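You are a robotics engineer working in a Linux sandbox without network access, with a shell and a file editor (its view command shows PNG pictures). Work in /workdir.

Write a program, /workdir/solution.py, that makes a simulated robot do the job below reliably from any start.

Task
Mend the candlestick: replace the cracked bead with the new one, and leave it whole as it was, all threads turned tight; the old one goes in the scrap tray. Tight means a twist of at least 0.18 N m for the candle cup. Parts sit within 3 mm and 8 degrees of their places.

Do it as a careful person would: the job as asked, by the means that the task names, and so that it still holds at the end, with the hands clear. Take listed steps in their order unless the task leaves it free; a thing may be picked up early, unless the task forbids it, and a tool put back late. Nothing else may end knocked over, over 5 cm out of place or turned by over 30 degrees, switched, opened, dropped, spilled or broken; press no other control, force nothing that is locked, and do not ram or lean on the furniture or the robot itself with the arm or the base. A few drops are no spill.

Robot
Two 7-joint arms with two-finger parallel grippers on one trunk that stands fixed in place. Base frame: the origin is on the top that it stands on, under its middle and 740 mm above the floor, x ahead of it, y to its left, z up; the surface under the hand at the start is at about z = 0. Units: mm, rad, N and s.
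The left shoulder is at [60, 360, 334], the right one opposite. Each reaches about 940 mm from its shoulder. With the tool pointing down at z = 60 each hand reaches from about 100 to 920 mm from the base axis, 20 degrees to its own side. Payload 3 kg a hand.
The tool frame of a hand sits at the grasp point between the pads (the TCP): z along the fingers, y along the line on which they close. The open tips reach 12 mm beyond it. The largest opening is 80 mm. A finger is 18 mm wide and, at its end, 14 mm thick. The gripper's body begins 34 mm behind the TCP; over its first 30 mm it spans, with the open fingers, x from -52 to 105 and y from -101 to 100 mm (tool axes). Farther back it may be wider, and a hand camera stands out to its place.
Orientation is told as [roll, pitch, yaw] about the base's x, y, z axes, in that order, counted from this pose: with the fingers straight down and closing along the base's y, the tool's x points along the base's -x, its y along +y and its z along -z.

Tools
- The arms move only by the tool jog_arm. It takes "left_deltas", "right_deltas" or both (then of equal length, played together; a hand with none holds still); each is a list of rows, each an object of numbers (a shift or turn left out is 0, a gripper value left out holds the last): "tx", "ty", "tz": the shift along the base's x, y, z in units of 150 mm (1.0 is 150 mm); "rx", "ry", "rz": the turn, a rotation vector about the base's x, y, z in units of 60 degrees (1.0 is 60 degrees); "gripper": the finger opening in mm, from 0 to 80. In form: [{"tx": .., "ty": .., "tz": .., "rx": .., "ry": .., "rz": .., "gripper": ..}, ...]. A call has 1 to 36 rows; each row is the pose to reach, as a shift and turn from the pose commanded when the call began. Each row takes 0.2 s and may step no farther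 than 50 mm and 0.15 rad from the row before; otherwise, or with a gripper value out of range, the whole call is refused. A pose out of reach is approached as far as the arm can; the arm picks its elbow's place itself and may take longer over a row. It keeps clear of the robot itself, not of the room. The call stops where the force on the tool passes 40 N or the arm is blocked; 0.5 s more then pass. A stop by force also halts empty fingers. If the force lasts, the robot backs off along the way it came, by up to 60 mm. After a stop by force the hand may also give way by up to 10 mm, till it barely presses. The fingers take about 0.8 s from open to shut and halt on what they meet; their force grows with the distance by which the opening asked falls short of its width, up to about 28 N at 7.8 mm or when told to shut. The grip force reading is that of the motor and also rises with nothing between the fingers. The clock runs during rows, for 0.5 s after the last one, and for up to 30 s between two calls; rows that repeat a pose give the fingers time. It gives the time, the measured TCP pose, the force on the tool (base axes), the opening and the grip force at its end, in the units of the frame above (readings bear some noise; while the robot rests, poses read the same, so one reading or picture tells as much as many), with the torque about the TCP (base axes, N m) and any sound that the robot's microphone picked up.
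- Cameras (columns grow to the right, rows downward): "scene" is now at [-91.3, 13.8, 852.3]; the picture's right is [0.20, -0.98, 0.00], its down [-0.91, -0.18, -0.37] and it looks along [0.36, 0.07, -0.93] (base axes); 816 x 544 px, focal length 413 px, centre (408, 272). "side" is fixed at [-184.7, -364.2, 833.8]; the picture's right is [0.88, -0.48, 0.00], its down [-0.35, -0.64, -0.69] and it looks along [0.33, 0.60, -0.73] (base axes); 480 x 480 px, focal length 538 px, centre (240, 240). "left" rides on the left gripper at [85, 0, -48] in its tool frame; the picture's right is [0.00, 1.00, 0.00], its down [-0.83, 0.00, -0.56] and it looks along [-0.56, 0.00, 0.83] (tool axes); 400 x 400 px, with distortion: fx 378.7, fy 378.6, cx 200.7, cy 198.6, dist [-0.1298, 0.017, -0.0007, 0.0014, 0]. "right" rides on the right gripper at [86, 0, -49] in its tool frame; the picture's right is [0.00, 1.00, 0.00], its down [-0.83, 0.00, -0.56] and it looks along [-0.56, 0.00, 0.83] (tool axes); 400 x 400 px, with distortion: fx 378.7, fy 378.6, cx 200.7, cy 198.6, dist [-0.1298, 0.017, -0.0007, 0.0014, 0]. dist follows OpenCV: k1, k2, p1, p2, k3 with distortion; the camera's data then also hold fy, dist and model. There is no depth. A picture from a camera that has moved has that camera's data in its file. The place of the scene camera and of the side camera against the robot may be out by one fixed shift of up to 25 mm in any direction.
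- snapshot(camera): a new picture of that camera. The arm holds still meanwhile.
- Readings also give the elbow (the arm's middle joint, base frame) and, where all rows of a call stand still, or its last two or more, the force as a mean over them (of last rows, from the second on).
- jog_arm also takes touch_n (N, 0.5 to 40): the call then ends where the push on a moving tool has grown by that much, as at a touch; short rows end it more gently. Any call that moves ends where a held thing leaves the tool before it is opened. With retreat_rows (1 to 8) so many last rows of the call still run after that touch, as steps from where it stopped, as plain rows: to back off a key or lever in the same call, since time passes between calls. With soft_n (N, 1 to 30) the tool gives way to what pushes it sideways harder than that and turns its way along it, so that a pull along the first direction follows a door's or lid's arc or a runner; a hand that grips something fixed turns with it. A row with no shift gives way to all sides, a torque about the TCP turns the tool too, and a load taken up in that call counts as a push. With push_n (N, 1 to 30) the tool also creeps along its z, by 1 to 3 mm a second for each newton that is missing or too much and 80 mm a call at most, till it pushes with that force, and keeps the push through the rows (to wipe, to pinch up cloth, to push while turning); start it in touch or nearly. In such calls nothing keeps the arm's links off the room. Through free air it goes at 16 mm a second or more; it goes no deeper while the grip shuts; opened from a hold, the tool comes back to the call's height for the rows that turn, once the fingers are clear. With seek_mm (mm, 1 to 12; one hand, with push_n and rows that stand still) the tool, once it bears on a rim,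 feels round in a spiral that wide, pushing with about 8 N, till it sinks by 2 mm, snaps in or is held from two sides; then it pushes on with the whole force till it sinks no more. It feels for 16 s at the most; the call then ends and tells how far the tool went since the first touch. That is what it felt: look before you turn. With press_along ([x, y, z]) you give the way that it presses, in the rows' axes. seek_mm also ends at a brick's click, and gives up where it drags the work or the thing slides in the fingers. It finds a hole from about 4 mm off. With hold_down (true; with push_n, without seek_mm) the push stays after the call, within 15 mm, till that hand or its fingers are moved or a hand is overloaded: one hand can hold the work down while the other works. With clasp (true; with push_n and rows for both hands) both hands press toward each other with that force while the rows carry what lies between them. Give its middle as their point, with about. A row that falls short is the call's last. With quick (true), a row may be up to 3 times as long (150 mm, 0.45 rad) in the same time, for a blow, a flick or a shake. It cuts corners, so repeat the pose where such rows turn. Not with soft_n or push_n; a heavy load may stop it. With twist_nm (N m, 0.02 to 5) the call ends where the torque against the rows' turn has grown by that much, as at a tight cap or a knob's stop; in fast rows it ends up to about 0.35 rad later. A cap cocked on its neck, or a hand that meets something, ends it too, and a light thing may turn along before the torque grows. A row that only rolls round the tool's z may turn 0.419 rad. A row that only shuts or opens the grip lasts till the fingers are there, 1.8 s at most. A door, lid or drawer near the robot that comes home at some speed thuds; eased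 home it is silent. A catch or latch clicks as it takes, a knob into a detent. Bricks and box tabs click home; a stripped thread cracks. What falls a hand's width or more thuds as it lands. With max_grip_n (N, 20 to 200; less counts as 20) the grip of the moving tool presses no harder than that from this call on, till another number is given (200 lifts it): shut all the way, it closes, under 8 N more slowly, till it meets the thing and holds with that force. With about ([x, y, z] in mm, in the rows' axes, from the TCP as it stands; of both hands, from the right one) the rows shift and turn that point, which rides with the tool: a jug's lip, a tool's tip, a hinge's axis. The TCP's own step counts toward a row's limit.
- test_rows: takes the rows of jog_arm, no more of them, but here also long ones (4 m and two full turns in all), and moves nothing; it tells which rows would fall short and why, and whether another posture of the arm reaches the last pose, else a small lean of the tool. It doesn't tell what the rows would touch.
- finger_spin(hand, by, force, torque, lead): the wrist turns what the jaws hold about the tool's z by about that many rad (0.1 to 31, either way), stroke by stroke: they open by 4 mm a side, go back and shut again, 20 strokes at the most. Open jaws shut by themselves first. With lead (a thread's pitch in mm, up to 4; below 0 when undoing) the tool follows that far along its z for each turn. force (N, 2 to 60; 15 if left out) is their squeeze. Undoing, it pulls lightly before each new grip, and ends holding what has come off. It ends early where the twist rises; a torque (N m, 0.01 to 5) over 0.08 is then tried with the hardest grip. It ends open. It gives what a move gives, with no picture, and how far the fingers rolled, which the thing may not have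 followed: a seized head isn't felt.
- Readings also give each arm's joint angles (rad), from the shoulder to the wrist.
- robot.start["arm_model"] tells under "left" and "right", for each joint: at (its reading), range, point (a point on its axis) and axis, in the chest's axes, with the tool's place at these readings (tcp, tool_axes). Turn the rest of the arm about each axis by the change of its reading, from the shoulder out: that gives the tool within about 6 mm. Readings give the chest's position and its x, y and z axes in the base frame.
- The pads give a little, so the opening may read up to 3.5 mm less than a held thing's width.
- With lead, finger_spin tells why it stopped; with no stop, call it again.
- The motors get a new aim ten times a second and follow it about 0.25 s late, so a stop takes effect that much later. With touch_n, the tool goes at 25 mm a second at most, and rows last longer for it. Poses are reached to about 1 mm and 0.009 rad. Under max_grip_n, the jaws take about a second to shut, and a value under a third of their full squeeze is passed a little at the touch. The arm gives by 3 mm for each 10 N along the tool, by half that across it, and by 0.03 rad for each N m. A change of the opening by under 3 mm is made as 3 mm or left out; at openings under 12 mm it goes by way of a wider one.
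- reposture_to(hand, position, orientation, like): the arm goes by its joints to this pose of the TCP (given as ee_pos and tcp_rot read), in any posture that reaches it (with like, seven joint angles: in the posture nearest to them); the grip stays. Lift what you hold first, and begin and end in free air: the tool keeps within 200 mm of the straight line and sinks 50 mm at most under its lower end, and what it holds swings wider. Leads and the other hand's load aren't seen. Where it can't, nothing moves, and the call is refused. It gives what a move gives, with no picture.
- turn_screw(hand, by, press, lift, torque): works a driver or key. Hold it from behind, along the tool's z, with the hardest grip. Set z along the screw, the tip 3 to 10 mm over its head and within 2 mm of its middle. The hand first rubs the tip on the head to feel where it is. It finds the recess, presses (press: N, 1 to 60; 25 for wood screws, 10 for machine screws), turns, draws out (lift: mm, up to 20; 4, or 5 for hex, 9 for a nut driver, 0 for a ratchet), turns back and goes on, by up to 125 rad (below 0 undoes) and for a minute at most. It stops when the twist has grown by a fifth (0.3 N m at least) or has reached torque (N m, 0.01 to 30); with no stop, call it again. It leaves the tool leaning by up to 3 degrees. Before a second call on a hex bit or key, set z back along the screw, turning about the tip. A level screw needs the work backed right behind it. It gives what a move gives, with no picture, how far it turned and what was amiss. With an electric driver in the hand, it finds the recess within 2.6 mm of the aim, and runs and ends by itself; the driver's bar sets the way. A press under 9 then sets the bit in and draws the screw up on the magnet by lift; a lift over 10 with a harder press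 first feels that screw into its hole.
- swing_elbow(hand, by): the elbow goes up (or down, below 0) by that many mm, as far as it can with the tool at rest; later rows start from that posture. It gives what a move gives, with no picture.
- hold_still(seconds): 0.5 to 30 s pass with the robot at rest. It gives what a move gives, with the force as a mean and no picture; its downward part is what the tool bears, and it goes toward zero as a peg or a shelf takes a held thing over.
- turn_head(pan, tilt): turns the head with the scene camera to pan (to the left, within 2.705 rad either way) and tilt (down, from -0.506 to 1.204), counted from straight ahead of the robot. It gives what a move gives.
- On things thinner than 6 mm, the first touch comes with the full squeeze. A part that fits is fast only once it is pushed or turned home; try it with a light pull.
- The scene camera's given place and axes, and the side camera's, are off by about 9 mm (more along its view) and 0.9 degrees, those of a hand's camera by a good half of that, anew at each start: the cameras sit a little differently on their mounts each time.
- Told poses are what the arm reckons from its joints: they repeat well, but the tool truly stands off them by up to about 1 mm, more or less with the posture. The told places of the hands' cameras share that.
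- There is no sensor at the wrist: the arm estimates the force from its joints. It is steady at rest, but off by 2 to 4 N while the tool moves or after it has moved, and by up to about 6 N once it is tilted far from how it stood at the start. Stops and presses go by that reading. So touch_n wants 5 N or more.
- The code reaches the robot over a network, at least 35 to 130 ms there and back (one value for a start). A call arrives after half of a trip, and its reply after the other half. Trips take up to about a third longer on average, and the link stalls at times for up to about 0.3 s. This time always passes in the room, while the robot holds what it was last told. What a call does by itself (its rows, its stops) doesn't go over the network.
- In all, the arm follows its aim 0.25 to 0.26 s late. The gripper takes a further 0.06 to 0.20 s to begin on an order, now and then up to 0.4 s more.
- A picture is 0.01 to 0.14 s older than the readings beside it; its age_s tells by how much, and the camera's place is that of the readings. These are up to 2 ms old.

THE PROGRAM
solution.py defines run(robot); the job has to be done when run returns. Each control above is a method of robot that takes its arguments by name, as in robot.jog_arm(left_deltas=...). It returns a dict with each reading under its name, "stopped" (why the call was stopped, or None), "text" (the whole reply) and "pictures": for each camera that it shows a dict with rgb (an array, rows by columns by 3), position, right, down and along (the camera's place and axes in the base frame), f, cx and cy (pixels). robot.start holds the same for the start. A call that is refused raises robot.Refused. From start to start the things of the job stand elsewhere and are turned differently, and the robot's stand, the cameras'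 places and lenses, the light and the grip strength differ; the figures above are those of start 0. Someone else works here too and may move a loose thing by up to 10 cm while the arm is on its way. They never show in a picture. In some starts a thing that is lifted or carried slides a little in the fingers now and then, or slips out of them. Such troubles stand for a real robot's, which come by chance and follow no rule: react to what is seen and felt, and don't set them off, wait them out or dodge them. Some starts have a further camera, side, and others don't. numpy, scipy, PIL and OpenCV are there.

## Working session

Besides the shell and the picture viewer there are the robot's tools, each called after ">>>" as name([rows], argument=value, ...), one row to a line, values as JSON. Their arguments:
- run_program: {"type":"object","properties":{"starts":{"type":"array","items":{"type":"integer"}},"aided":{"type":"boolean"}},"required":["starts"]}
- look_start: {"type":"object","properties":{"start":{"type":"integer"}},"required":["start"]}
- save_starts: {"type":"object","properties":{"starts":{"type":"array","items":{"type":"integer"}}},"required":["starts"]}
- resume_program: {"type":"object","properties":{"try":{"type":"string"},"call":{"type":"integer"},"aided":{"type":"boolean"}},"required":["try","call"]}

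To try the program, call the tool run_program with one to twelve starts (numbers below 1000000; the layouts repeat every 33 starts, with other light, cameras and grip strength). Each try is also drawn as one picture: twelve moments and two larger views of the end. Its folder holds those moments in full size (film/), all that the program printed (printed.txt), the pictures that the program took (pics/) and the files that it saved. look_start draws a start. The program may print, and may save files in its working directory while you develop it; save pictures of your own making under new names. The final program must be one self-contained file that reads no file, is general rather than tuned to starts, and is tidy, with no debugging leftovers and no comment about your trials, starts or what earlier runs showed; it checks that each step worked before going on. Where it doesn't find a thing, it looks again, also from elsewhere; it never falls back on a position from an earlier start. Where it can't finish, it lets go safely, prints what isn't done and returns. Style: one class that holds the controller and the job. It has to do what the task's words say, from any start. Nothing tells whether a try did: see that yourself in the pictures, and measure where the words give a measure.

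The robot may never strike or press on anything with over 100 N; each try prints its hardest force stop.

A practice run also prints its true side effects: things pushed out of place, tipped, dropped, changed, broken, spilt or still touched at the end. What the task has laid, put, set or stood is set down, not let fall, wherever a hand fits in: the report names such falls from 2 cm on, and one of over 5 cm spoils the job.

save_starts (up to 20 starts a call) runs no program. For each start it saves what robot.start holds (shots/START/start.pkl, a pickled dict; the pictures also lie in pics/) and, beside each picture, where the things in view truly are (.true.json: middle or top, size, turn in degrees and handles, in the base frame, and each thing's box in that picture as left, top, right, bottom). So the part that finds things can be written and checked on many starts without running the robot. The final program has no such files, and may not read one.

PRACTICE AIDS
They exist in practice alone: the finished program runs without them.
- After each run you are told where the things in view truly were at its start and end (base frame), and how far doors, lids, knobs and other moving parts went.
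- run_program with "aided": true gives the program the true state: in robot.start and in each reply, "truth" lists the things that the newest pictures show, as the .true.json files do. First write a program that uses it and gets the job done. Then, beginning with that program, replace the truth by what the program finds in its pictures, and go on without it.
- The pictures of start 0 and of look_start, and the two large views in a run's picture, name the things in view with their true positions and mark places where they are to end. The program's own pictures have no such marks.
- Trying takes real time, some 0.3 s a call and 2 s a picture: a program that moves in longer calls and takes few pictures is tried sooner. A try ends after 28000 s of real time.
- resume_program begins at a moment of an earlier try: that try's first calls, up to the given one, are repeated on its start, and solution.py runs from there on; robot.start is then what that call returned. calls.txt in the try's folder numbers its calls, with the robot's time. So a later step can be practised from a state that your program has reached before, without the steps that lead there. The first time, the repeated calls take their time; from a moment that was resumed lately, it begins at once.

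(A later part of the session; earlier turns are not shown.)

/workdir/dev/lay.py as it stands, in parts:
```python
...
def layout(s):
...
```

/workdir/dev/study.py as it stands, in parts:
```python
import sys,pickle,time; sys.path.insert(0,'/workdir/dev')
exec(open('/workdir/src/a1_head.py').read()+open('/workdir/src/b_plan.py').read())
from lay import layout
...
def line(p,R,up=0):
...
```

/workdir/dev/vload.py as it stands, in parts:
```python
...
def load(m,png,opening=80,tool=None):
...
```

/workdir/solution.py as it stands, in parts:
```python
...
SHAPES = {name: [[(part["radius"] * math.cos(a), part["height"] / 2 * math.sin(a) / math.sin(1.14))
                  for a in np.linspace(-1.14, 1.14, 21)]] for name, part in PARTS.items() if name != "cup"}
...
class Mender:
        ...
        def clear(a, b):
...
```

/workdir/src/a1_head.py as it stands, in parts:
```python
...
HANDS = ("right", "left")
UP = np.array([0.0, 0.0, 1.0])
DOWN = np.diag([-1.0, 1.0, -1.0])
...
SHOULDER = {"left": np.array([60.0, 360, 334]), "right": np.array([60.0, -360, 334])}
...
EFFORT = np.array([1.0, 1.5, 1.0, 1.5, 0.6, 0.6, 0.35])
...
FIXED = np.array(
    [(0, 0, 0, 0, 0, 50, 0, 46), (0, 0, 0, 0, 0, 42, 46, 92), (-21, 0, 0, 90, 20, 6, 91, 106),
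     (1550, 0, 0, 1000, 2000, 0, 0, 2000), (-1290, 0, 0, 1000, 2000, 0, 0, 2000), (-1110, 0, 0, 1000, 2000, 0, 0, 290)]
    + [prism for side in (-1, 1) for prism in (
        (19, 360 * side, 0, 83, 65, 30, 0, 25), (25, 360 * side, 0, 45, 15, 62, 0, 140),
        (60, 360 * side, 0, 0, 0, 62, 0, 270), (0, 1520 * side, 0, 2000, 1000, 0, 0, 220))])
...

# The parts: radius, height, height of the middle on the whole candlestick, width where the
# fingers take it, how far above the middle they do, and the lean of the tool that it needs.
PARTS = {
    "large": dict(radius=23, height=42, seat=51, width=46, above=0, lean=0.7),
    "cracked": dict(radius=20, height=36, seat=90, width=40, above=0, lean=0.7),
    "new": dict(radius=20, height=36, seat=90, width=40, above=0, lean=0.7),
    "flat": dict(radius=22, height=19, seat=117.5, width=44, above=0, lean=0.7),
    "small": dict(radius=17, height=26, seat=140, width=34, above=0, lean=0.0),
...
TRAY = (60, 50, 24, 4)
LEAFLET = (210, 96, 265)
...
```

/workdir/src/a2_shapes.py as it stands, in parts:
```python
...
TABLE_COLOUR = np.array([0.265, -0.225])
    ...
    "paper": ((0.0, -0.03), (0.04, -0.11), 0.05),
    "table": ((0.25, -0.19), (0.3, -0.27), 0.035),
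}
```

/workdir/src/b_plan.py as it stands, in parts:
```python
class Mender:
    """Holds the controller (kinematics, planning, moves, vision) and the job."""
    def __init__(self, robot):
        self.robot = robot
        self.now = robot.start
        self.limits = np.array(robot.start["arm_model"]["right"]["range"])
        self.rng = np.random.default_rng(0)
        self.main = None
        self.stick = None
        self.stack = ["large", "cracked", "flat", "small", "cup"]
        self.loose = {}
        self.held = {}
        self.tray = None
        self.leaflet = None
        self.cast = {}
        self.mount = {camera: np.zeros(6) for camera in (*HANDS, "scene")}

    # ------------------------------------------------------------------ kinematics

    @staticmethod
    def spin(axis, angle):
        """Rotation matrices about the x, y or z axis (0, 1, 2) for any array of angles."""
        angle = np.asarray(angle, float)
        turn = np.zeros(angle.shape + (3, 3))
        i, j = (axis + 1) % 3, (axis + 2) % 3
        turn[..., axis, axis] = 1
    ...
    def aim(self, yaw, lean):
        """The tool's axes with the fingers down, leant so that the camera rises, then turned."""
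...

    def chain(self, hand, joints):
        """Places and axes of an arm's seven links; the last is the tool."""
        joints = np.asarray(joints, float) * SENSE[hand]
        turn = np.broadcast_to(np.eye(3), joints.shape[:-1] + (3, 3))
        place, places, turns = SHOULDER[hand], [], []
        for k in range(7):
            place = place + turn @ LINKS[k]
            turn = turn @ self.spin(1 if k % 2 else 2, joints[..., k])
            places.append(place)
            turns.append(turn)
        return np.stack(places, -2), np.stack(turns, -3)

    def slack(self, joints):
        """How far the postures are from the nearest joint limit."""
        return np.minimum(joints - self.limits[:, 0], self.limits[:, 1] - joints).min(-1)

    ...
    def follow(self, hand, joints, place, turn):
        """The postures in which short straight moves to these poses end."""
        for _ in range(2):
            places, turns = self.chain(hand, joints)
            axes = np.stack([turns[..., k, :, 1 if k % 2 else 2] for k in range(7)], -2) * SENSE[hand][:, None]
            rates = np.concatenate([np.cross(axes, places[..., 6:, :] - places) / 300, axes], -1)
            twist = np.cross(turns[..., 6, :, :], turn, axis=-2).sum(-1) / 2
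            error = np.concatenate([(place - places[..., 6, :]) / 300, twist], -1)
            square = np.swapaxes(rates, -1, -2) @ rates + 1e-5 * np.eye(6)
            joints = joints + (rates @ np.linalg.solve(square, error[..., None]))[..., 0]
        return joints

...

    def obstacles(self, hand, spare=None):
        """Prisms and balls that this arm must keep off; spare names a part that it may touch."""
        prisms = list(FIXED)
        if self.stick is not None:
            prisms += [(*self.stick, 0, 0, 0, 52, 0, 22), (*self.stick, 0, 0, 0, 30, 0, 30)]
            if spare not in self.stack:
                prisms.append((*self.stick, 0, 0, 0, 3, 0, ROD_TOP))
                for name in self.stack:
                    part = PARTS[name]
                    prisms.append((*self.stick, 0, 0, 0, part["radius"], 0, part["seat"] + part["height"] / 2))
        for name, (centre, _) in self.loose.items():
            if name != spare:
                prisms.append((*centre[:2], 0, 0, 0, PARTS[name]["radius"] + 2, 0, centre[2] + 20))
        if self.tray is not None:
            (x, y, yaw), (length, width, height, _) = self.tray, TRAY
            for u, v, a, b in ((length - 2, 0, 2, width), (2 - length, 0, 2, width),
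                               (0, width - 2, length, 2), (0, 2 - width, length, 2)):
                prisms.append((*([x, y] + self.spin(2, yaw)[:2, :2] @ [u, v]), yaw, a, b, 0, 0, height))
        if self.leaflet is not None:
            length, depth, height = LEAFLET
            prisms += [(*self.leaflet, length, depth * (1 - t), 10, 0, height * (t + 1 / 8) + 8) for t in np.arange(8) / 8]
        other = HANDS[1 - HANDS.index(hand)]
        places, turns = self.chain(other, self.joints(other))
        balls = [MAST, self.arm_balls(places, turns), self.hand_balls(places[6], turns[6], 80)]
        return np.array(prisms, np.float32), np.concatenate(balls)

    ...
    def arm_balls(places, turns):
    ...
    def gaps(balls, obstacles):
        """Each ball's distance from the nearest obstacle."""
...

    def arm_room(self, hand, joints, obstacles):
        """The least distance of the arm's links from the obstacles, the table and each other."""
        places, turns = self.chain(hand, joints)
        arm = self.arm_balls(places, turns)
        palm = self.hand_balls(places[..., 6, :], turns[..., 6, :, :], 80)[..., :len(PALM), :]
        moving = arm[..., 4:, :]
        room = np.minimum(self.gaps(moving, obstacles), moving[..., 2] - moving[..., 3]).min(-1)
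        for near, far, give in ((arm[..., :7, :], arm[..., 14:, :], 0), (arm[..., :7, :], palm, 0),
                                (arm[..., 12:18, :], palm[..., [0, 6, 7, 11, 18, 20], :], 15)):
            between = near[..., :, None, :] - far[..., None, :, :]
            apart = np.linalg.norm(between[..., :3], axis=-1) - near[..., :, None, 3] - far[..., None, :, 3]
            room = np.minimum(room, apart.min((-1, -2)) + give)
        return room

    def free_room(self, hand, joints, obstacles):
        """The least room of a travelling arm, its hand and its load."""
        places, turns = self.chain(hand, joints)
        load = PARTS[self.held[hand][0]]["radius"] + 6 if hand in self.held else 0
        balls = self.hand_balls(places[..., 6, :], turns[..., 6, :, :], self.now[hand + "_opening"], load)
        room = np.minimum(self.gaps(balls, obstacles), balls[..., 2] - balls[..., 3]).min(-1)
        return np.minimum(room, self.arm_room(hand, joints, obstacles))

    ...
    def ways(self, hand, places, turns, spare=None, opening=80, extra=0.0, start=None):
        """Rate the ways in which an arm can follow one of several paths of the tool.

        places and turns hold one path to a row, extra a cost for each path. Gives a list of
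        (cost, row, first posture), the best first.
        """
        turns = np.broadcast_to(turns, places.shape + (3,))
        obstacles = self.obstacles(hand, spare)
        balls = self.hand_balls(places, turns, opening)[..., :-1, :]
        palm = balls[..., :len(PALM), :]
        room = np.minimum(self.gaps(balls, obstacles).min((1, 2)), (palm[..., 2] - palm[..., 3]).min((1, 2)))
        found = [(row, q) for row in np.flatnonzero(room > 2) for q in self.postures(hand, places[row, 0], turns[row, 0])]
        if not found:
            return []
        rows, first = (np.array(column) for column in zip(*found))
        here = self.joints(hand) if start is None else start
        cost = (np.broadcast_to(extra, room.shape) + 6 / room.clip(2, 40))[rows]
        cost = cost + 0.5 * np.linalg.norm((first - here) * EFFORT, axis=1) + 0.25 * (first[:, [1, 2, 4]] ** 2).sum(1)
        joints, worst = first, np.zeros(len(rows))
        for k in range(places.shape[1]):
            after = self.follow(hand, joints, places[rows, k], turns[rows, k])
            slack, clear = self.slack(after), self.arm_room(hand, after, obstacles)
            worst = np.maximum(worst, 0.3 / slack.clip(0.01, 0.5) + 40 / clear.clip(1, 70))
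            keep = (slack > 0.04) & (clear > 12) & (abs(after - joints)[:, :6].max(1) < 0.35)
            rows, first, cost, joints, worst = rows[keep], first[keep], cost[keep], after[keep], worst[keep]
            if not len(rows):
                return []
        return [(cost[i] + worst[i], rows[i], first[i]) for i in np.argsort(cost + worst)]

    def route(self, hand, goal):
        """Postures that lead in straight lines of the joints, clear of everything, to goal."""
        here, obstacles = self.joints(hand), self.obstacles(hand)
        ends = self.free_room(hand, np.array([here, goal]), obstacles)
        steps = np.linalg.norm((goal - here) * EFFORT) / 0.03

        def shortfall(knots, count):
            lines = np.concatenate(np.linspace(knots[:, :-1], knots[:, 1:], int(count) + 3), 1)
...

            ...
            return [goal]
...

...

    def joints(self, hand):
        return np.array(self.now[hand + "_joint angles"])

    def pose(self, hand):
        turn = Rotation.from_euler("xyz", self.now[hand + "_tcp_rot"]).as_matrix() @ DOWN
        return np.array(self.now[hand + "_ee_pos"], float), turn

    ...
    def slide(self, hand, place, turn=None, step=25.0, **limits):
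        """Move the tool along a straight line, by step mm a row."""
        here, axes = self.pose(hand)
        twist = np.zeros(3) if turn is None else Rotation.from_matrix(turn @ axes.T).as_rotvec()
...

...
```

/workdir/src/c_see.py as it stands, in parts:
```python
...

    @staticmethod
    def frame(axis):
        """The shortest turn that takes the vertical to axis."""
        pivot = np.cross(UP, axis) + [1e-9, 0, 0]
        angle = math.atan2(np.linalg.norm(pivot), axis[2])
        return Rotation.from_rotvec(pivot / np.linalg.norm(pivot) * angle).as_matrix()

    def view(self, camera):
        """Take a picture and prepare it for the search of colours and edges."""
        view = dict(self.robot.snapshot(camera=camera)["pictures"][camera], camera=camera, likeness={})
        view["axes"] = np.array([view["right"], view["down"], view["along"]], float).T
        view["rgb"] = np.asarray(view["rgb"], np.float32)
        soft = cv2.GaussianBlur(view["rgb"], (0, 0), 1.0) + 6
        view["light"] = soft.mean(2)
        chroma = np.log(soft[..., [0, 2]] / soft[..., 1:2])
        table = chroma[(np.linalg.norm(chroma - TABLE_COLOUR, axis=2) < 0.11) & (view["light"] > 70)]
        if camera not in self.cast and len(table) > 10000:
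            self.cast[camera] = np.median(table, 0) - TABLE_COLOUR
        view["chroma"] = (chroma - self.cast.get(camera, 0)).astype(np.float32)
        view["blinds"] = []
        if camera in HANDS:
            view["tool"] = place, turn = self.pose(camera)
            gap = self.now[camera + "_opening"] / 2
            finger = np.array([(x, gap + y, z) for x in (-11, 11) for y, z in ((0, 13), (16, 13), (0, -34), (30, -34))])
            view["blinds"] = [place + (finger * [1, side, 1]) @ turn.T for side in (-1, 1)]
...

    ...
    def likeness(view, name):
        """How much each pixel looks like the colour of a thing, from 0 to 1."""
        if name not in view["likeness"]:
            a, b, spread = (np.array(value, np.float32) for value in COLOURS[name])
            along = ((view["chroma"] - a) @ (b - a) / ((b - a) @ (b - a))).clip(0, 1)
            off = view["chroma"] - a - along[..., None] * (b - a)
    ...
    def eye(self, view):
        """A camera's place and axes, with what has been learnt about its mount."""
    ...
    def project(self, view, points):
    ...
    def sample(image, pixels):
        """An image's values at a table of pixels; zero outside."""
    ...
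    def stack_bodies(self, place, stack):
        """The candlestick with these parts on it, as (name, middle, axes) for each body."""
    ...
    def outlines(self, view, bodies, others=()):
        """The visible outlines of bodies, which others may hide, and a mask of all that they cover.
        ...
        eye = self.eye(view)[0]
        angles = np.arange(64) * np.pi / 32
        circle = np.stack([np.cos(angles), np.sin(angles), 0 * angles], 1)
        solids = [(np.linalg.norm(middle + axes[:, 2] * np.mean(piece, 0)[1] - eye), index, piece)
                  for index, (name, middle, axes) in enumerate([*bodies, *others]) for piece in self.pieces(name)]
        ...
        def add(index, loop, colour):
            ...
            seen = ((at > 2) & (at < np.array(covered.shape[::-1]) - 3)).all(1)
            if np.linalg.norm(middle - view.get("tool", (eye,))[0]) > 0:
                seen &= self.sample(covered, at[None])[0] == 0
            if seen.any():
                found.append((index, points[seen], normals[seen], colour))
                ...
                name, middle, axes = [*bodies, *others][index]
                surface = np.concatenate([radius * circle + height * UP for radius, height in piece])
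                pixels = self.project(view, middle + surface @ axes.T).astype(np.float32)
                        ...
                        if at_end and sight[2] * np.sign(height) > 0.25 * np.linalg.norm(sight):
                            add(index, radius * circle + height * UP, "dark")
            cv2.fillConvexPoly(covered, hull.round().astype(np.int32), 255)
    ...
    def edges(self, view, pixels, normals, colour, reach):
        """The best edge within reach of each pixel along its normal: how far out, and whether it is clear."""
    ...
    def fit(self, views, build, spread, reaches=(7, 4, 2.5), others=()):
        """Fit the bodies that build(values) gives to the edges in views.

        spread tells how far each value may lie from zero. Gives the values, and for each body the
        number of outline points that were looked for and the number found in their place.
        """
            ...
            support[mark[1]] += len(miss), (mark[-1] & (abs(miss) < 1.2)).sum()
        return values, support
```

View /workdir/view/m.png

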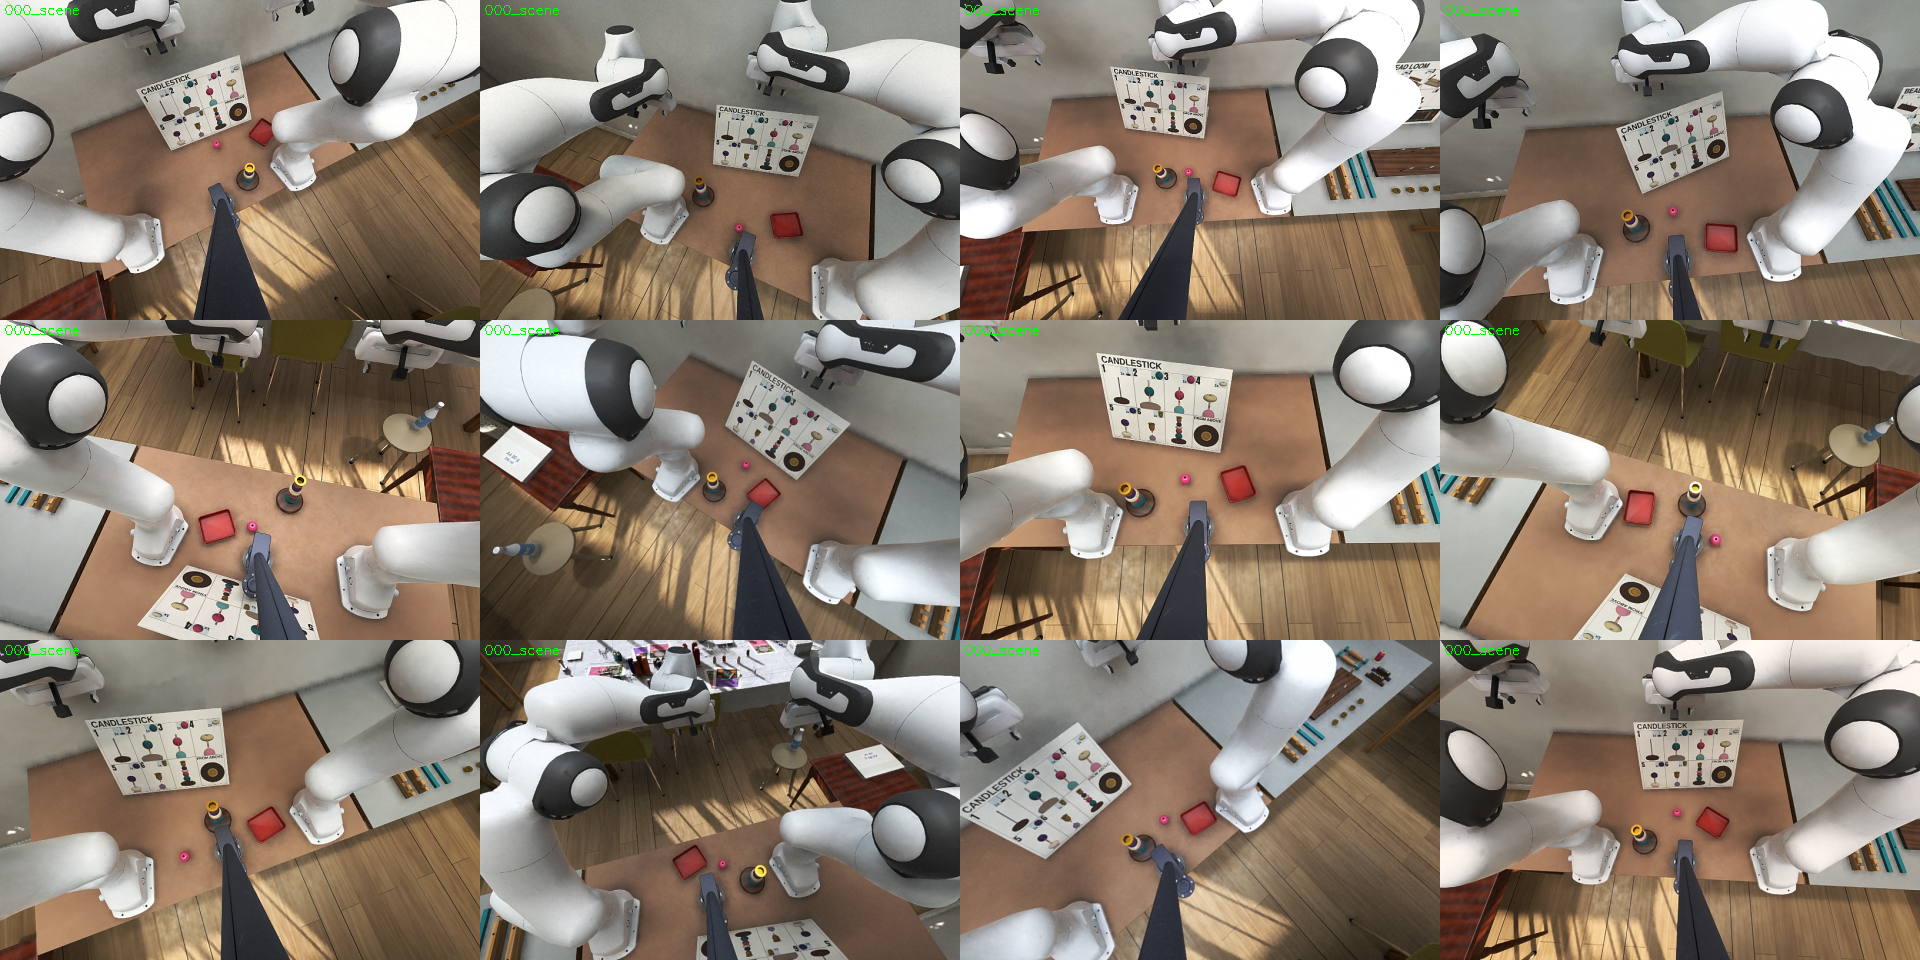

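```bash
cd /workdir; python3 - <<'E'
p='src/c_see.py'; s=open(p).read()
old=s[s.index("        chroma = np.log(soft"):s.index('        view["blinds"] = []')]
new='''        chroma = np.log(soft[..., [0, 2]] / soft[..., 1:2])
        table = self.sample(chroma, self.project(view, self.grid(np.array([150.0, 0, 0]), 170, 8)))[:, 0]
        table = table[np.linalg.norm(table - TABLE_COLOUR, axis=1) < 0.12]
        if camera not in self.cast and len(table) > 150:
            self.cast[camera] = np.median(table, 0) - TABLE_COLOUR
        view["chroma"] = (chroma - self.cast.get(camera, 0)).astype(np.float32)
'''
s=s.replace(old,new)
s=s.replace('''    def view(self, camera):''','''    @staticmethod
    def ring(radius, height, count=16):
        angles = np.arange(count) * 2 * np.pi / count
        return np.stack([radius * np.cos(angles), radius * np.sin(angles), np.full(count, height)], 1)

    @staticmethod
    def grid(centre, radius, step):
        """A column of level points around centre."""
        ticks = np.arange(-radius, radius + step / 2, step)
        return centre + np.stack(np.meshgrid(ticks, ticks, [0]), -1).reshape(-1, 1, 3)

    def view(self, camera):''')
s=s.replace('''        """How much each pixel looks like the colour of a thing, from 0 to 1."""
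''','''        """How much each pixel looks like the colour of a thing, from 0 to 1."""
        if name == "dark":
            return np.log(view["light"]) / -0.45
''')
s=s.replace('''        angles = np.arange(64) * np.pi / 32
        circle = np.stack([np.cos(angles), np.sin(angles), 0 * angles], 1)
''','')
s=s.replace("radius * circle + height * UP for radius, height in piece","self.ring(radius, height, 64) for radius, height in piece")
s=s.replace('add(index, radius * circle + height * UP, "dark")','add(index, self.ring(radius, height, 64), "dark")')
s=s.replace('''            if np.linalg.norm(middle - view.get("tool", (eye,))[0]) > 0:
                seen &= self.sample(covered, at[None])[0] == 0
''','''            seen &= self.sample(covered, at[None])[0] == 0
''')
s+='''
    def bodies(self, but=None):
        """The candlestick, the loose parts and the held one as they are known, except but."""
        found = [(name, centre, self.frame(axis)) for name, (centre, axis) in self.loose.items() if name != but]
        if self.stick is not None and but != "stick":
            found += self.stack_bodies(self.stick, self.stack)
        if self.held and but != self.held[0]:
            (name, centre, axis), (place, turn) = self.held, self.pose()
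            found.append((name, place + turn @ centre, self.frame(turn @ axis)))
        return found

    def probes(self, name):
        """Sets of a colour, points about a thing's place that show it, and points that don't."""
        ring = self.ring
        if name == "stick":
            top = PARTS[self.stack[-1]]
            return [("dark", ring(45, 17), ring(60, 0)), ("table", ring(62, 0), ring(10, 51)),
                    (self.stack[-1], ring(0.75 * top["radius"], top["seat"] + 0.3 * top["height"]), ring(40, top["seat"]))]
        if name == "tray":
            edge = ring(2, 0, 24) + [0, 0, 1]
            edge[:, :2] /= abs(edge[:, :2]).max(1, keepdims=True)
            inner, outer = (edge * [TRAY[0] + d, TRAY[1] + d, 18] for d in (-6, 8))
            return [("tray", inner, outer), ("table", outer, inner)]
        if name == "leaflet":
            length, depth, height = LEAFLET
            edge = [(u, 0) for u in np.linspace(-1, 1, 12)] + [(u, v) for u in (-1, 1) for v in (0.1, 0.2, 0.3, 0.4)]
            inner = np.array([(u * (length - 9), depth * (v - 0.96), height * (v + 0.04)) for u, v in edge])
            outer = np.array([(u * (length + 12), depth * (v - 1) - (0 if v else 12), height * v) for u, v in edge])
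            return [("paper", inner, outer), ("table", outer, inner)]
        radius = PARTS[name]["radius"]
        inner, outer = np.r_[ring(0.72 * radius, 0, 12), ring(0.45 * radius, 0, 6)], ring(1.6 * radius, 0)
        return [(name, inner, outer)] + ([] if name == "cracked" else [("table", outer, inner)])

    def locate(self, view, name, centre, radius):
        """Search a picture for a thing within radius of centre: its rough place, yaw and score."""
        free = (self.outlines(view, [], self.bodies(name))[1] == 0).astype(np.float32)
        probes = [(np.dstack([self.likeness(view, colour) * free, free]), *sides) for colour, *sides in self.probes(name)]
        yaws = {"tray": np.arange(12) * np.pi / 12, "leaflet": np.arange(-8, 9) * 0.08 - np.pi / 2}.get(name, np.zeros(1))
        step = {"tray": 9, "leaflet": 12}.get(name, max(3, radius / 80))
        for fine in (False, True):
            places, scores = self.grid(centre, radius, step), []
            for yaw in yaws:
                score = 1
                for image, *sides in probes:
                    inner, outer = (self.sample(image, self.project(view, places + side @ self.spin(2, yaw).T)).mean(1)
                                    for side in sides)
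                    contrast = inner[:, 0] / (inner[:, 1] + 1e-6) - outer[:, 0] / (outer[:, 1] + 1e-6)
                    score = score * contrast.clip(0, 1.2) * (2.5 * np.minimum(inner[:, 1], outer[:, 1]) - 0.5).clip(0, 1)
                scores.append(score ** (1 / len(probes)))
            scores = np.array(scores)
            row, best = np.unravel_index(scores.argmax(), scores.shape)
            if fine:
                weight = (scores - 0.95 * scores.max()).clip(0) + 1e-12
                return weight.sum(0) @ places[:, 0] / weight.sum(), weight.sum(1) @ yaws / weight.sum(), scores.max()
            centre, radius, step = places[best, 0], 2 * step, step / 4
            yaws = yaws[row] + (np.arange(-4, 5) * (yaws[1] - yaws[0]) / 4 if len(yaws) > 1 else np.zeros(1))
'''
open(p,'w').write(s)
p='src/a2_shapes.py'; s=open(p).read()
s=s.replace('"table": ((0.25, -0.19), (0.3, -0.27), 0.035)','"table": ((0.26, -0.19), (0.31, -0.26), 0.05)')
open(p,'w').write(s)
p='src/b_plan.py'; s=open(p).read()
s=s.replace("self.held = {}","self.held = None")
s=s.replace('''    def pose(self, hand):
''','''    def pose(self, hand=None):
        hand = hand or self.main
''')
open(p,'w').write(s)
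E
cd dev; cat > t7.py <<'E'
from vload import *
from lay import layout
for n in range(40):
    m=new(n); th=layout(n); v=load(m,f'/workdir/shots/{n}/pics/000_scene.png'); t0=time.time()
    O=np.array([150.,0,0]); S=np.array([*th['candle cup']['centre'][:2],0])
    p,_,sc=m.locate(v,'stick',O,350); m.stick=p; off=p-S
    out=f'{n:2d} S {off[:2].round()} {sc:.2f}'
    p,_,sc=m.locate(v,'new',O+18*UP,400); out+=f' | B {(p-th["bead"]["centre"]-off)[:2].round()} {sc:.2f}'
    t=th['scrap tray']; p,y,sc=m.locate(v,'tray',O,400); out+=f' | T {(p-(t.get("top") or t["centre"])-off)[:2].round()} {(math.degrees(y)-t["yaw"]+90)%180-90:.0f} {sc:.2f}'
    t=th.get('candlestick leaflet'); p,y,sc=m.locate(v,'leaflet',np.array([450.,50,0]),300)
    out+=f' | L {(p-t["centre"]-off)[:2].round()} {(math.degrees(y)-t["yaw"]+90)%180-90:.0f} {sc:.2f}' if t else f' | L none {sc:.2f}'
    out+=' | false '+' '.join(f'{m.locate(v,k,O+15*UP,400)[2]:.2f}' for k in ('flat','small','cup'))
    print(out,m.cast['scene'].round(2),round(time.time()-t0,1),flush=True)
E
python3 t7.py
```

```text
 0 S [-17.  -1.] 0.82 | B [-8.  2.] 0.98 | T [-8. -4.] 0 0.87 | L [-3. -3.] 1 0.92 | false 0.36 0.17 0.68 [ 0.03 -0.04] 1.3
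 1 S [22. 13.] 0.85 | B [-0. -0.] 0.98 | T [-3. -1.] 1 0.94 | L [2. 0.] -0 0.93 | false 0.37 0.19 0.60 [ 0.02 -0.06] 1.3
 2 S [ 8. -0.] 0.92 | B [-1. -2.] 0.96 | T [-0.  3.] 0 0.66 | L [-0.  1.] 0 0.93 | false 0.34 0.16 0.75 [0.01 0.  ] 1.2
 3 S [23. 14.] 0.85 | B [-4.  0.] 0.97 | T [-4. -1.] 0 0.90 | L [-1.  2.] 0 0.87 | false 0.31 0.15 0.70 [-0.02 -0.  ] 1.3
 4 S [5. 4.] 0.95 | B [-7. -4.] 0.98 | T [-9. -6.] -1 0.88 | L [-1. -6.] 0 0.89 | false 0.33 0.20 0.65 [-0.02  0.01] 1.2
 5 S [  1. -14.] 0.87 | B [-2.  1.] 0.97 | T [-3. -0.] 0 0.91 | L [ 3. -2.] -1 0.85 | false 0.31 0.20 0.62 [-0.03 -0.02] 1.3
 6 S [ 24. -11.] 0.87 | B [-3. -1.] 0.96 | T [-2. -2.] -1 0.84 | L [-1. -8.] -0 0.94 | false 0.35 0.13 0.71 [ 0.02 -0.03] 1.2
 7 S [-22.  -7.] 0.89 | B [ 2. -1.] 0.53 | T [ 1. -2.] 0 0.93 | L [-2. -0.] 1 0.92 | false 0.33 0.16 0.59 [ 0.   -0.03] 1.2
 8 S [ -3. -22.] 0.78 | B [ 0. -2.] 0.82 | T [ 4. -3.] 0 0.88 | L [2. 0.] 1 0.92 | false 0.32 0.13 0.72 [ 0.   -0.02] 1.2
 9 S [-2. 10.] 0.96 | B [0. 4.] 0.88 | T [3. 9.] -0 0.89 | L [-5. -5.] -0 0.88 | false 0.36 0.12 0.59 [ 0.03 -0.  ] 1.2
10 S [-14.  15.] 0.86 | B [ 2. -2.] 0.86 | T [ 5. -3.] 1 0.84 | L [-0. -4.] 1 0.92 | false 0.33 0.13 0.68 [-0.   -0.01] 1.2
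11 S [ 0. 22.] 0.92 | B [2. 3.] 0.98 | T [2. 2.] -0 0.88 | L [2. 1.] 0 0.97 | false 0.33 0.15 0.68 [-0.02  0.01] 1.2
12 S [-1.  7.] 0.95 | B [ 2. -0.] 0.97 | T [4. 1.] 0 0.92 | L [3. 1.] 0 0.97 | false 0.35 0.13 0.72 [ 0.01 -0.01] 1.2
13 S [-8. -3.] 0.91 | B [5. 5.] 0.91 | T [11.  6.] 1 0.81 | L [ 3. 17.] 3 0.89 | false 0.41 0.18 0.75 [-0.01  0.04] 1.1
14 S [22. -9.] 0.87 | B [-0.  5.] 0.98 | T [-6.  3.] -2 0.89 | L [-2. -4.] -1 0.95 | false 0.32 0.12 0.70 [-0.02  0.01] 1.1
15 S [  3. -19.] 0.89 | B [ 6. -2.] 0.89 | T [ 4. -4.] 0 0.92 | L none 0.20 | false 0.33 0.16 0.30 [-0.04  0.01] 1.2
16 S [24. -9.] 0.88 | B [ 8. -1.] 0.94 | T [ 6. -3.] 0 0.77 | L [ 9. -4.] 0 0.89 | false 0.38 0.10 0.78 [-0.01  0.03] 1.1
17 S [-27. -11.] 0.90 | B [-4. -2.] 0.98 | T [-5. -3.] 0 0.92 | L [ 1. -5.] -0 0.94 | false 0.33 0.14 0.68 [ 0.01 -0.01] 1.1
18 S [8. 7.] 0.86 | B [ 2. -2.] 0.98 | T [ 5. -3.] 0 0.87 | L [ 3. -2.] 0 0.85 | false 0.34 0.18 0.56 [-0.01 -0.03] 1.2
19 S [-3. 26.] 0.60 | B [ 3. -5.] 0.95 | T [3. 2.] 0 0.82 | L none 0.15 | false 0.24 0.13 0.40 [-0.04 -0.01] 1.2
20 S [ -8. -11.] 0.82 | B [-2.  3.] 0.97 | T [-1. -1.] 0 0.92 | L [-1. -3.] 0 0.92 | false 0.33 0.14 0.58 [ 0.01 -0.05] 1.1
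21 S [25.  6.] 0.92 | B [-1. -1.] 0.92 | T [-2. -1.] -0 0.85 | L [-1. -3.] -1 0.91 | false 0.37 0.11 0.71 [-0.02  0.05] 1.2
22 S [-25. -28.] 0.91 | B [ 0. -1.] 0.96 | T [ 0. -2.] 1 0.86 | L [-3.  1.] 1 0.95 | false 0.34 0.11 0.64 [-0.02 -0.02] 1.1
23 S [20.  6.] 0.88 | B [-1.  0.] 0.98 | T [-3.  1.] -1 0.88 | L [ 3. -1.] 0 0.90 | false 0.32 0.15 0.71 [-0.03 -0.01] 1.1
24 S [-11.  12.] 0.90 | B [1. 1.] 0.98 | T [6. 2.] 1 0.91 | L [3. 5.] 1 0.96 | false 0.33 0.15 0.63 [0.01 0.01] 1.1
25 S [25. 19.] 0.85 | B [-2.  1.] 0.92 | T [-2.  0.] -1 0.79 | L [ 2. -3.] -1 0.93 | false 0.32 0.11 0.72 [-0.01 -0.02] 1.1
26 S [ 5. -2.] 0.91 | B [-2. -1.] 0.98 | T [-2. -0.] 0 0.89 | L [2. 1.] 0 0.92 | false 0.31 0.16 0.66 [ 0.01 -0.03] 1.1
27 S [-2. -7.] 0.83 | B [2. 0.] 0.91 | T [1. 3.] 0 0.88 | L none 0.31 | false 0.35 0.09 0.24 [-0.02  0.03] 1.1
28 S [-22. -17.] 0.91 | B [1. 2.] 0.97 | T [-0.  2.] -1 0.82 | L [ 1. -0.] -0 0.94 | false 0.34 0.12 0.68 [ 0.   -0.03] 1.1
29 S [ 8. -3.] 0.85 | B [ 3. -2.] 0.98 | T [ 2. -4.] 0 0.89 | L [4. 1.] 1 0.96 | false 0.34 0.14 0.79 [-0.03  0.04] 1.1
30 S [-17.  17.] 0.93 | B [-1. -1.] 0.95 | T [-2. -0.] 0 0.91 | L [-2.  4.] 0 0.96 | false 0.35 0.16 0.66 [ 0.04 -0.03] 1.2
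31 S [14. -7.] 0.91 | B [ 6. -1.] 0.97 | T [ 3. -4.] -0 0.81 | L [ 9. -3.] -1 0.95 | false 0.33 0.14 0.78 [ 0.04 -0.03] 1.1
32 S [-10.   4.] 0.97 | B [ 2. -2.] 0.98 | T [-1. -3.] 0 0.92 | L [ 2. -6.] 1 0.94 | false 0.34 0.13 0.63 [-0.    0.04] 1.1
33 S [14. 17.] 0.82 | B [-4. -3.] 0.98 | T [-0. -5.] 1 0.86 | L [ 1. -2.] 2 0.93 | false 0.33 0.16 0.72 [ 0.01 -0.02] 1.1
34 S [-12.   8.] 0.94 | B [1. 2.] 0.98 | T [1. 1.] 1 0.95 | L [1. 4.] 0 0.94 | false 0.34 0.17 0.63 [-0.02 -0.01] 1.1
35 S [ 7. 12.] 0.81 | B [12. -1.] 0.98 | T [ 8. -5.] -0 0.69 | L [13. -2.] -1 0.89 | false 0.34 0.18 0.58 [-0.03  0.03] 1.2
36 S [-24.  21.] 0.88 | B [1. 0.] 0.97 | T [ 2. -3.] 1 0.92 | L [-3.  4.] 1 0.94 | false 0.31 0.13 0.80 [-0.    0.02] 1.1
37 S [ -0. -23.] 0.94 | B [-1. -1.] 0.98 | T [ 1. -2.] 0 0.91 | L [ 0. -1.] 1 0.93 | false 0.36 0.16 0.63 [-0.04  0.01] 1.1
38 S [-2. -9.] 0.87 | B [-2.  3.] 0.99 | T [-5.  1.] 0 0.94 | L [ 2. -2.] -1 0.94 | false 0.34 0.19 0.70 [ 0.03 -0.06] 1.1
39 S [  4. -11.] 0.89 | B [-10.  -4.] 0.96 | T [-5. -9.] -1 0.82 | L [-2. -4.] 1 0.92 | false 0.36 0.13 0.76 [ 0.02 -0.  ] 1.1
```

```bash
cd /workdir; cp -r src src_old; python3 - <<'E'
p='src/a1_head.py'; s=open(p).read()
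old=s[s.index("# The parts: radius"):]
new='''# What the arms keep above until the table has been seen.
UNSEEN = (380, 0, 0, 230, 520, 0, 0, 270)

# The hand's camera and its line of sight, in the tool frame.
LENS, SIGHT = np.array([86.0, 0, -49]), np.array([-0.56, 0, 0.83])

# The parts: radius, height, height of the middle on the whole candlestick, width between the
# fingers, where the middle lies in the tool frame when held, and the lean of the tool that keeps
# the palm clear of the rod.
PARTS = {
    "large": dict(radius=23, height=42, seat=51),
    "cracked": dict(radius=20, height=36, seat=90, width=40, hold=(2, 0, 1.5), lean=0.7),
    "new": dict(radius=20, height=36, seat=90, width=40, hold=(4, 0, 3), lean=0.7),
    "flat": dict(radius=22, height=19, seat=117.5, width=44, hold=(0, 0, 0), lean=0.7),
    "small": dict(radius=17, height=26, seat=140, width=34, hold=(2, 0, 1.5), lean=0.7),
    "cup": dict(radius=18, height=40, seat=173, width=30, hold=(0, 0, 6), lean=0.0),
}
FOUND = ("large", "cracked", "flat", "small", "cup")
MENDED = ("large", "new", "flat", "small", "cup")
ROD_TOP = 162
THREAD = 3
TRAY = (60, 50, 24, 4)
LEAFLET = (210, 96, 265)
MIDDLE = np.array([170.0, 0, 0])
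YAWS = np.arange(24) * np.pi / 12
BACK_OFF = 60
'''
s=s.replace(old,new); open(p,'w').write(s)

p='src/b_plan.py'; s=open(p).read()
old=s[s.index("        self.main = None"):s.index("    # ------------------------------------------------------------------ kinematics")]
new='''        self.hand = HANDS[0]
        self.cast = {}
        self.mount = {camera: np.zeros(6) for camera in (*HANDS, "scene")}
        self.overview = None
        self.calibrated = set()
        self.stick = None
        self.tray = None
        self.leaflet = None
        self.stack = list(FOUND)
        self.loose = {}
        self.held = None
        self.lost = []
        self.blanks = []
        self.misses = 0
        self.scrapped = False
        self.tight = False

'''
s=s.replace(old,new)
s=s.replace('''    def chain(self, hand, joints):
        """Places and axes of an arm's seven links; the last is the tool."""
''','''    def chain(self, joints, hand=None):
        """Places and axes of an arm's seven links; the last is the tool."""
        hand = hand or self.hand
''')
for f in ("postures","follow","obstacles","arm_room","free_room","ways","route","jog","slide","settle","grip","travel","enter"):
    s=s.replace(f"def {f}(self, hand, ",f"def {f}(self, ").replace(f"self.{f}(hand, ",f"self.{f}(")
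s=s.replace("self.obstacles(hand)","self.obstacles()").replace("self.chain(hand, ","self.chain(").replace("self.joints(hand)","self.joints()").replace("self.pose(hand)","self.pose()")
s=s.replace("self.chain(other, self.joints(other))","self.chain(self.joints(other), other)")
a,b=s.index("    def slack("),s.index("    def joints(")
s=s[:a]+s[a:b].replace("[hand]","[self.hand]").replace("index(hand)","index(self.hand)")+s[b:]
s=s.replace('''PARTS[self.held[self.hand][0]]["radius"] + 6 if hand in self.held else 0''','''PARTS[self.held[0]]["radius"] + 10 if self.held else 0''')
s=s.replace('self.now[hand + "_opening"], load','self.reading("opening"), load')
s=s.replace("prisms = list(FIXED)","prisms = [*FIXED, UNSEEN] if self.overview is None else list(FIXED)")
s=s.replace("(*self.stick, 0,","(*self.stick[:2], 0,")
s=s[:s.index("    def joints(")]+'''    def reading(self, name, hand=None):
        return np.array(self.now[f"{hand or self.hand}_{name}"], float)

    def joints(self, hand=None):
        return self.reading("joint angles", hand)

    def pose(self):
        return self.reading("ee_pos"), Rotation.from_euler("xyz", self.reading("tcp_rot")).as_matrix() @ DOWN

    def jog(self, rows, **limits):
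        """Play rows of (shift, turn vector); tells why the call was stopped, if it was."""
        keys = ("tx", "ty", "tz", "rx", "ry", "rz")
        rows = [dict(zip(keys, map(float, (*(shift / 150), *(turn * 3 / math.pi))))) for shift, turn in rows]
        self.now = self.robot.jog_arm(**{self.hand + "_deltas": rows}, **limits)
        return self.now["stopped"]

    def slide(self, place, turn=None, step=25.0, **limits):
        """Move the tool along a straight line, by step mm a row."""
        here, axes = self.pose()
        twist = np.zeros(3) if turn is None else Rotation.from_matrix(turn @ axes.T).as_rotvec()
        count = min(36, math.ceil(max(np.linalg.norm(place - here) / step, np.linalg.norm(twist) / 0.12, 1)))
        return self.jog([((place - here) * t, twist * t) for t in np.arange(1, count + 1) / count], **limits)

    def roll(self, angle, step, pause=0, **limits):
        """Turn the upright tool about its own axis, anticlockwise as seen from above."""
        count = math.ceil(abs(angle) / step)
        twist = -angle * self.pose()[1][:, 2]
        return self.jog([(np.zeros(3), twist * max(k, 0) / count) for k in range(1 - pause, count + 1)], **limits)

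    def settle(self, place, turn, within=0.4):
        """Go to a nearby pose and correct what is missing; tells whether it was reached."""
        for _ in range(4):
            here, axes = self.pose()
            if np.linalg.norm(place - here) < within and Rotation.from_matrix(turn @ axes.T).magnitude() < within / 60:
                break
            if self.slide(place, turn):
                return False
        return np.linalg.norm(place - self.pose()[0]) < within + 1

    def grip(self, opening):
        self.now = self.robot.jog_arm(**{self.hand + "_deltas": [{"gripper": float(opening)}]})

    def travel(self, goal):
        """Take the arm to a posture; tells whether there was a way."""
        for via in self.route(goal) or ():
            here = self.joints()
            count = math.ceil(abs((via - here) * EFFORT).max() / 0.9)
            for joints in np.linspace(here, via, count + 1)[1:]:
                places, turns = self.chain(joints)
                try:
                    self.now = self.robot.reposture_to(
                        hand=self.hand, position=places[6].tolist(), like=joints.tolist(),
                        orientation=Rotation.from_matrix(turns[6] @ DOWN).as_euler("xyz").tolist())
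                except self.robot.Refused:
                    return False
                self.check(not self.now["stopped"], f"the arm was stopped on its way: {self.now['stopped']}")
        return abs(self.joints() - goal).max() < 0.3

    def enter(self, ways):
        """Travel to the start of the best way that can be got to, and give its row."""
        tried = []
        for _, row, joints in ways:
            if len(tried) < 6 and all(abs(joints - other).max() > 0.4 for other in tried):
                if self.travel(joints):
                    return row
                tried.append(joints)
        raise LookupError(f"the {self.hand} arm has no clear way there")

    @staticmethod
    def check(condition, trouble):
        if not condition:
            raise RuntimeError(trouble)

    def stand_by(self):
        """Hold the hand high at its own side, with the shoulder turned away from the candlestick."""
        side = np.sign(SHOULDER[self.hand][1])
        turns = self.aim(side * np.array([[0.0], [0.4], [0.8]]), 0.0)
        ways = self.ways(np.tile([410.0, 490 * side, 380], (3, 1, 1)), turns)[:200]
        if ways and self.stick is not None:
            shoulder = self.arm_balls(*self.chain([way[2] for way in ways]))[:, :4]
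            room = (np.linalg.norm(shoulder[..., :2] - self.stick[:2], axis=-1) - shoulder[..., 3]).min(1)
            ways = [ways[i] for i in np.argsort([way[0] for way in ways] - room.clip(0, 190) / 15)]
        self.enter(ways)
'''
open(p,'w').write(s)

p='src/c_see.py'; s=open(p).read()
s=s.replace('''            view["tool"] = place, turn = self.pose(camera)
            gap = self.now[camera + "_opening"] / 2
''','''            (place, turn), gap = self.pose(), self.reading("opening") / 2
''')
s=s.replace('''    def view(self, camera):
        """Take a picture and prepare it for the search of colours and edges."""
''','''    def view(self, camera=None):
        """Take a picture and prepare it for the search of colours and edges."""
        camera = camera or self.hand
''')
s=s.replace("self.grid(np.array([150.0, 0, 0]), 170, 8)","self.grid(MIDDLE, 170, 8)")
s=s.replace('''        if name not in view["likeness"]:''','''        if name == "ground":
            return np.maximum(self.likeness(view, "table"), self.likeness(view, "tray"))
        if name not in view["likeness"]:''').replace('''    @staticmethod
    def likeness(view, name):''','''    def likeness(self, view, name):''')
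s=s.replace('''return [(name, inner, outer)] + ([] if name == "cracked" else [("table", outer, inner)])''','''return [(name, inner, outer), ("ground", outer, inner)]''')
s=s.replace('''                score = 1
''','''                score = np.ones(len(places))
                for thing, blank in self.blanks:
                    score *= (thing != name) | (np.linalg.norm(places[:, 0, :2] - blank[:2], axis=1) > 25)
''')
s=s.replace('''Gives the values, and for each body the
        number of outline points that were looked for and the number found in their place.''','''Gives the values, and for each body the
        share of its outline that was found in its place.''')
s=s.replace("        return values, support\n","        return values, support[:, 1] / support[:, 0].clip(8)\n")
open(p,'w').write(s)
E
cat > src/d_look.py <<'E'

    # ------------------------------------------------------------------ finding things

    def watch(self, target, distance, lean, extra=0.0):
        """Take a picture of target with the hand's camera, from the side that is easiest."""
        turns = self.aim(YAWS, lean)
        places = target - turns @ (LENS + distance * SIGHT)
        ways = self.ways(places[:, None], turns[:, None], extra=extra)
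        row = self.enter(way for way in ways if self.free_room(way[2], self.obstacles()) > 15)
        return self.view(), YAWS[row]

    def notice(self, view, name, centre=MIDDLE, radius=420):
        """Note where a picture shows a thing; tells whether it does."""
        height = PARTS[name]["height"] / 2 if name in PARTS else 0
        place, yaw, score = self.locate(view, name, np.array([*centre[:2], height]), radius)
        if score < 0.5:
            return False
        if name in PARTS:
            self.loose[name] = place, UP
        else:
            setattr(self, name, place if name == "stick" else (*place[:2], yaw))
        return True

    def survey(self):
        """Get both arms out of the way and look over the table from the head."""
        for self.hand in HANDS:
            self.stand_by()
        self.now = self.robot.turn_head(pan=0.0, tilt=1.2)
        self.overview = self.view("scene")
        self.notice(self.overview, "leaflet", np.array([450.0, 50, 0]), 300)
        self.lost = [name for name in ("stick", "tray", "new") if not self.notice(self.overview, name)]
        if self.stick is not None:
            self.take_over(min(HANDS, key=self.handicap))

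    def handicap(self, hand):
        """What it costs an arm to work at the candlestick."""
        self.hand = hand
        turns = self.aim(YAWS, PARTS["cracked"]["lean"])
        paths = self.paths(np.tile(self.stick + PARTS["cracked"]["seat"] * UP, (len(YAWS), 1)), turns, 100)
        ways = self.strokes(1)[0], self.ways(paths, turns[:, None], "cracked", 60)
        return sum(way[0][0] if way else 50 for way in ways) + self.stick[1] * SHOULDER[hand][1] / 40000

    def take_over(self, hand):
        """Go on with this hand, the other standing by."""
        self.hand = HANDS[1 - HANDS.index(hand)]
        self.stand_by()
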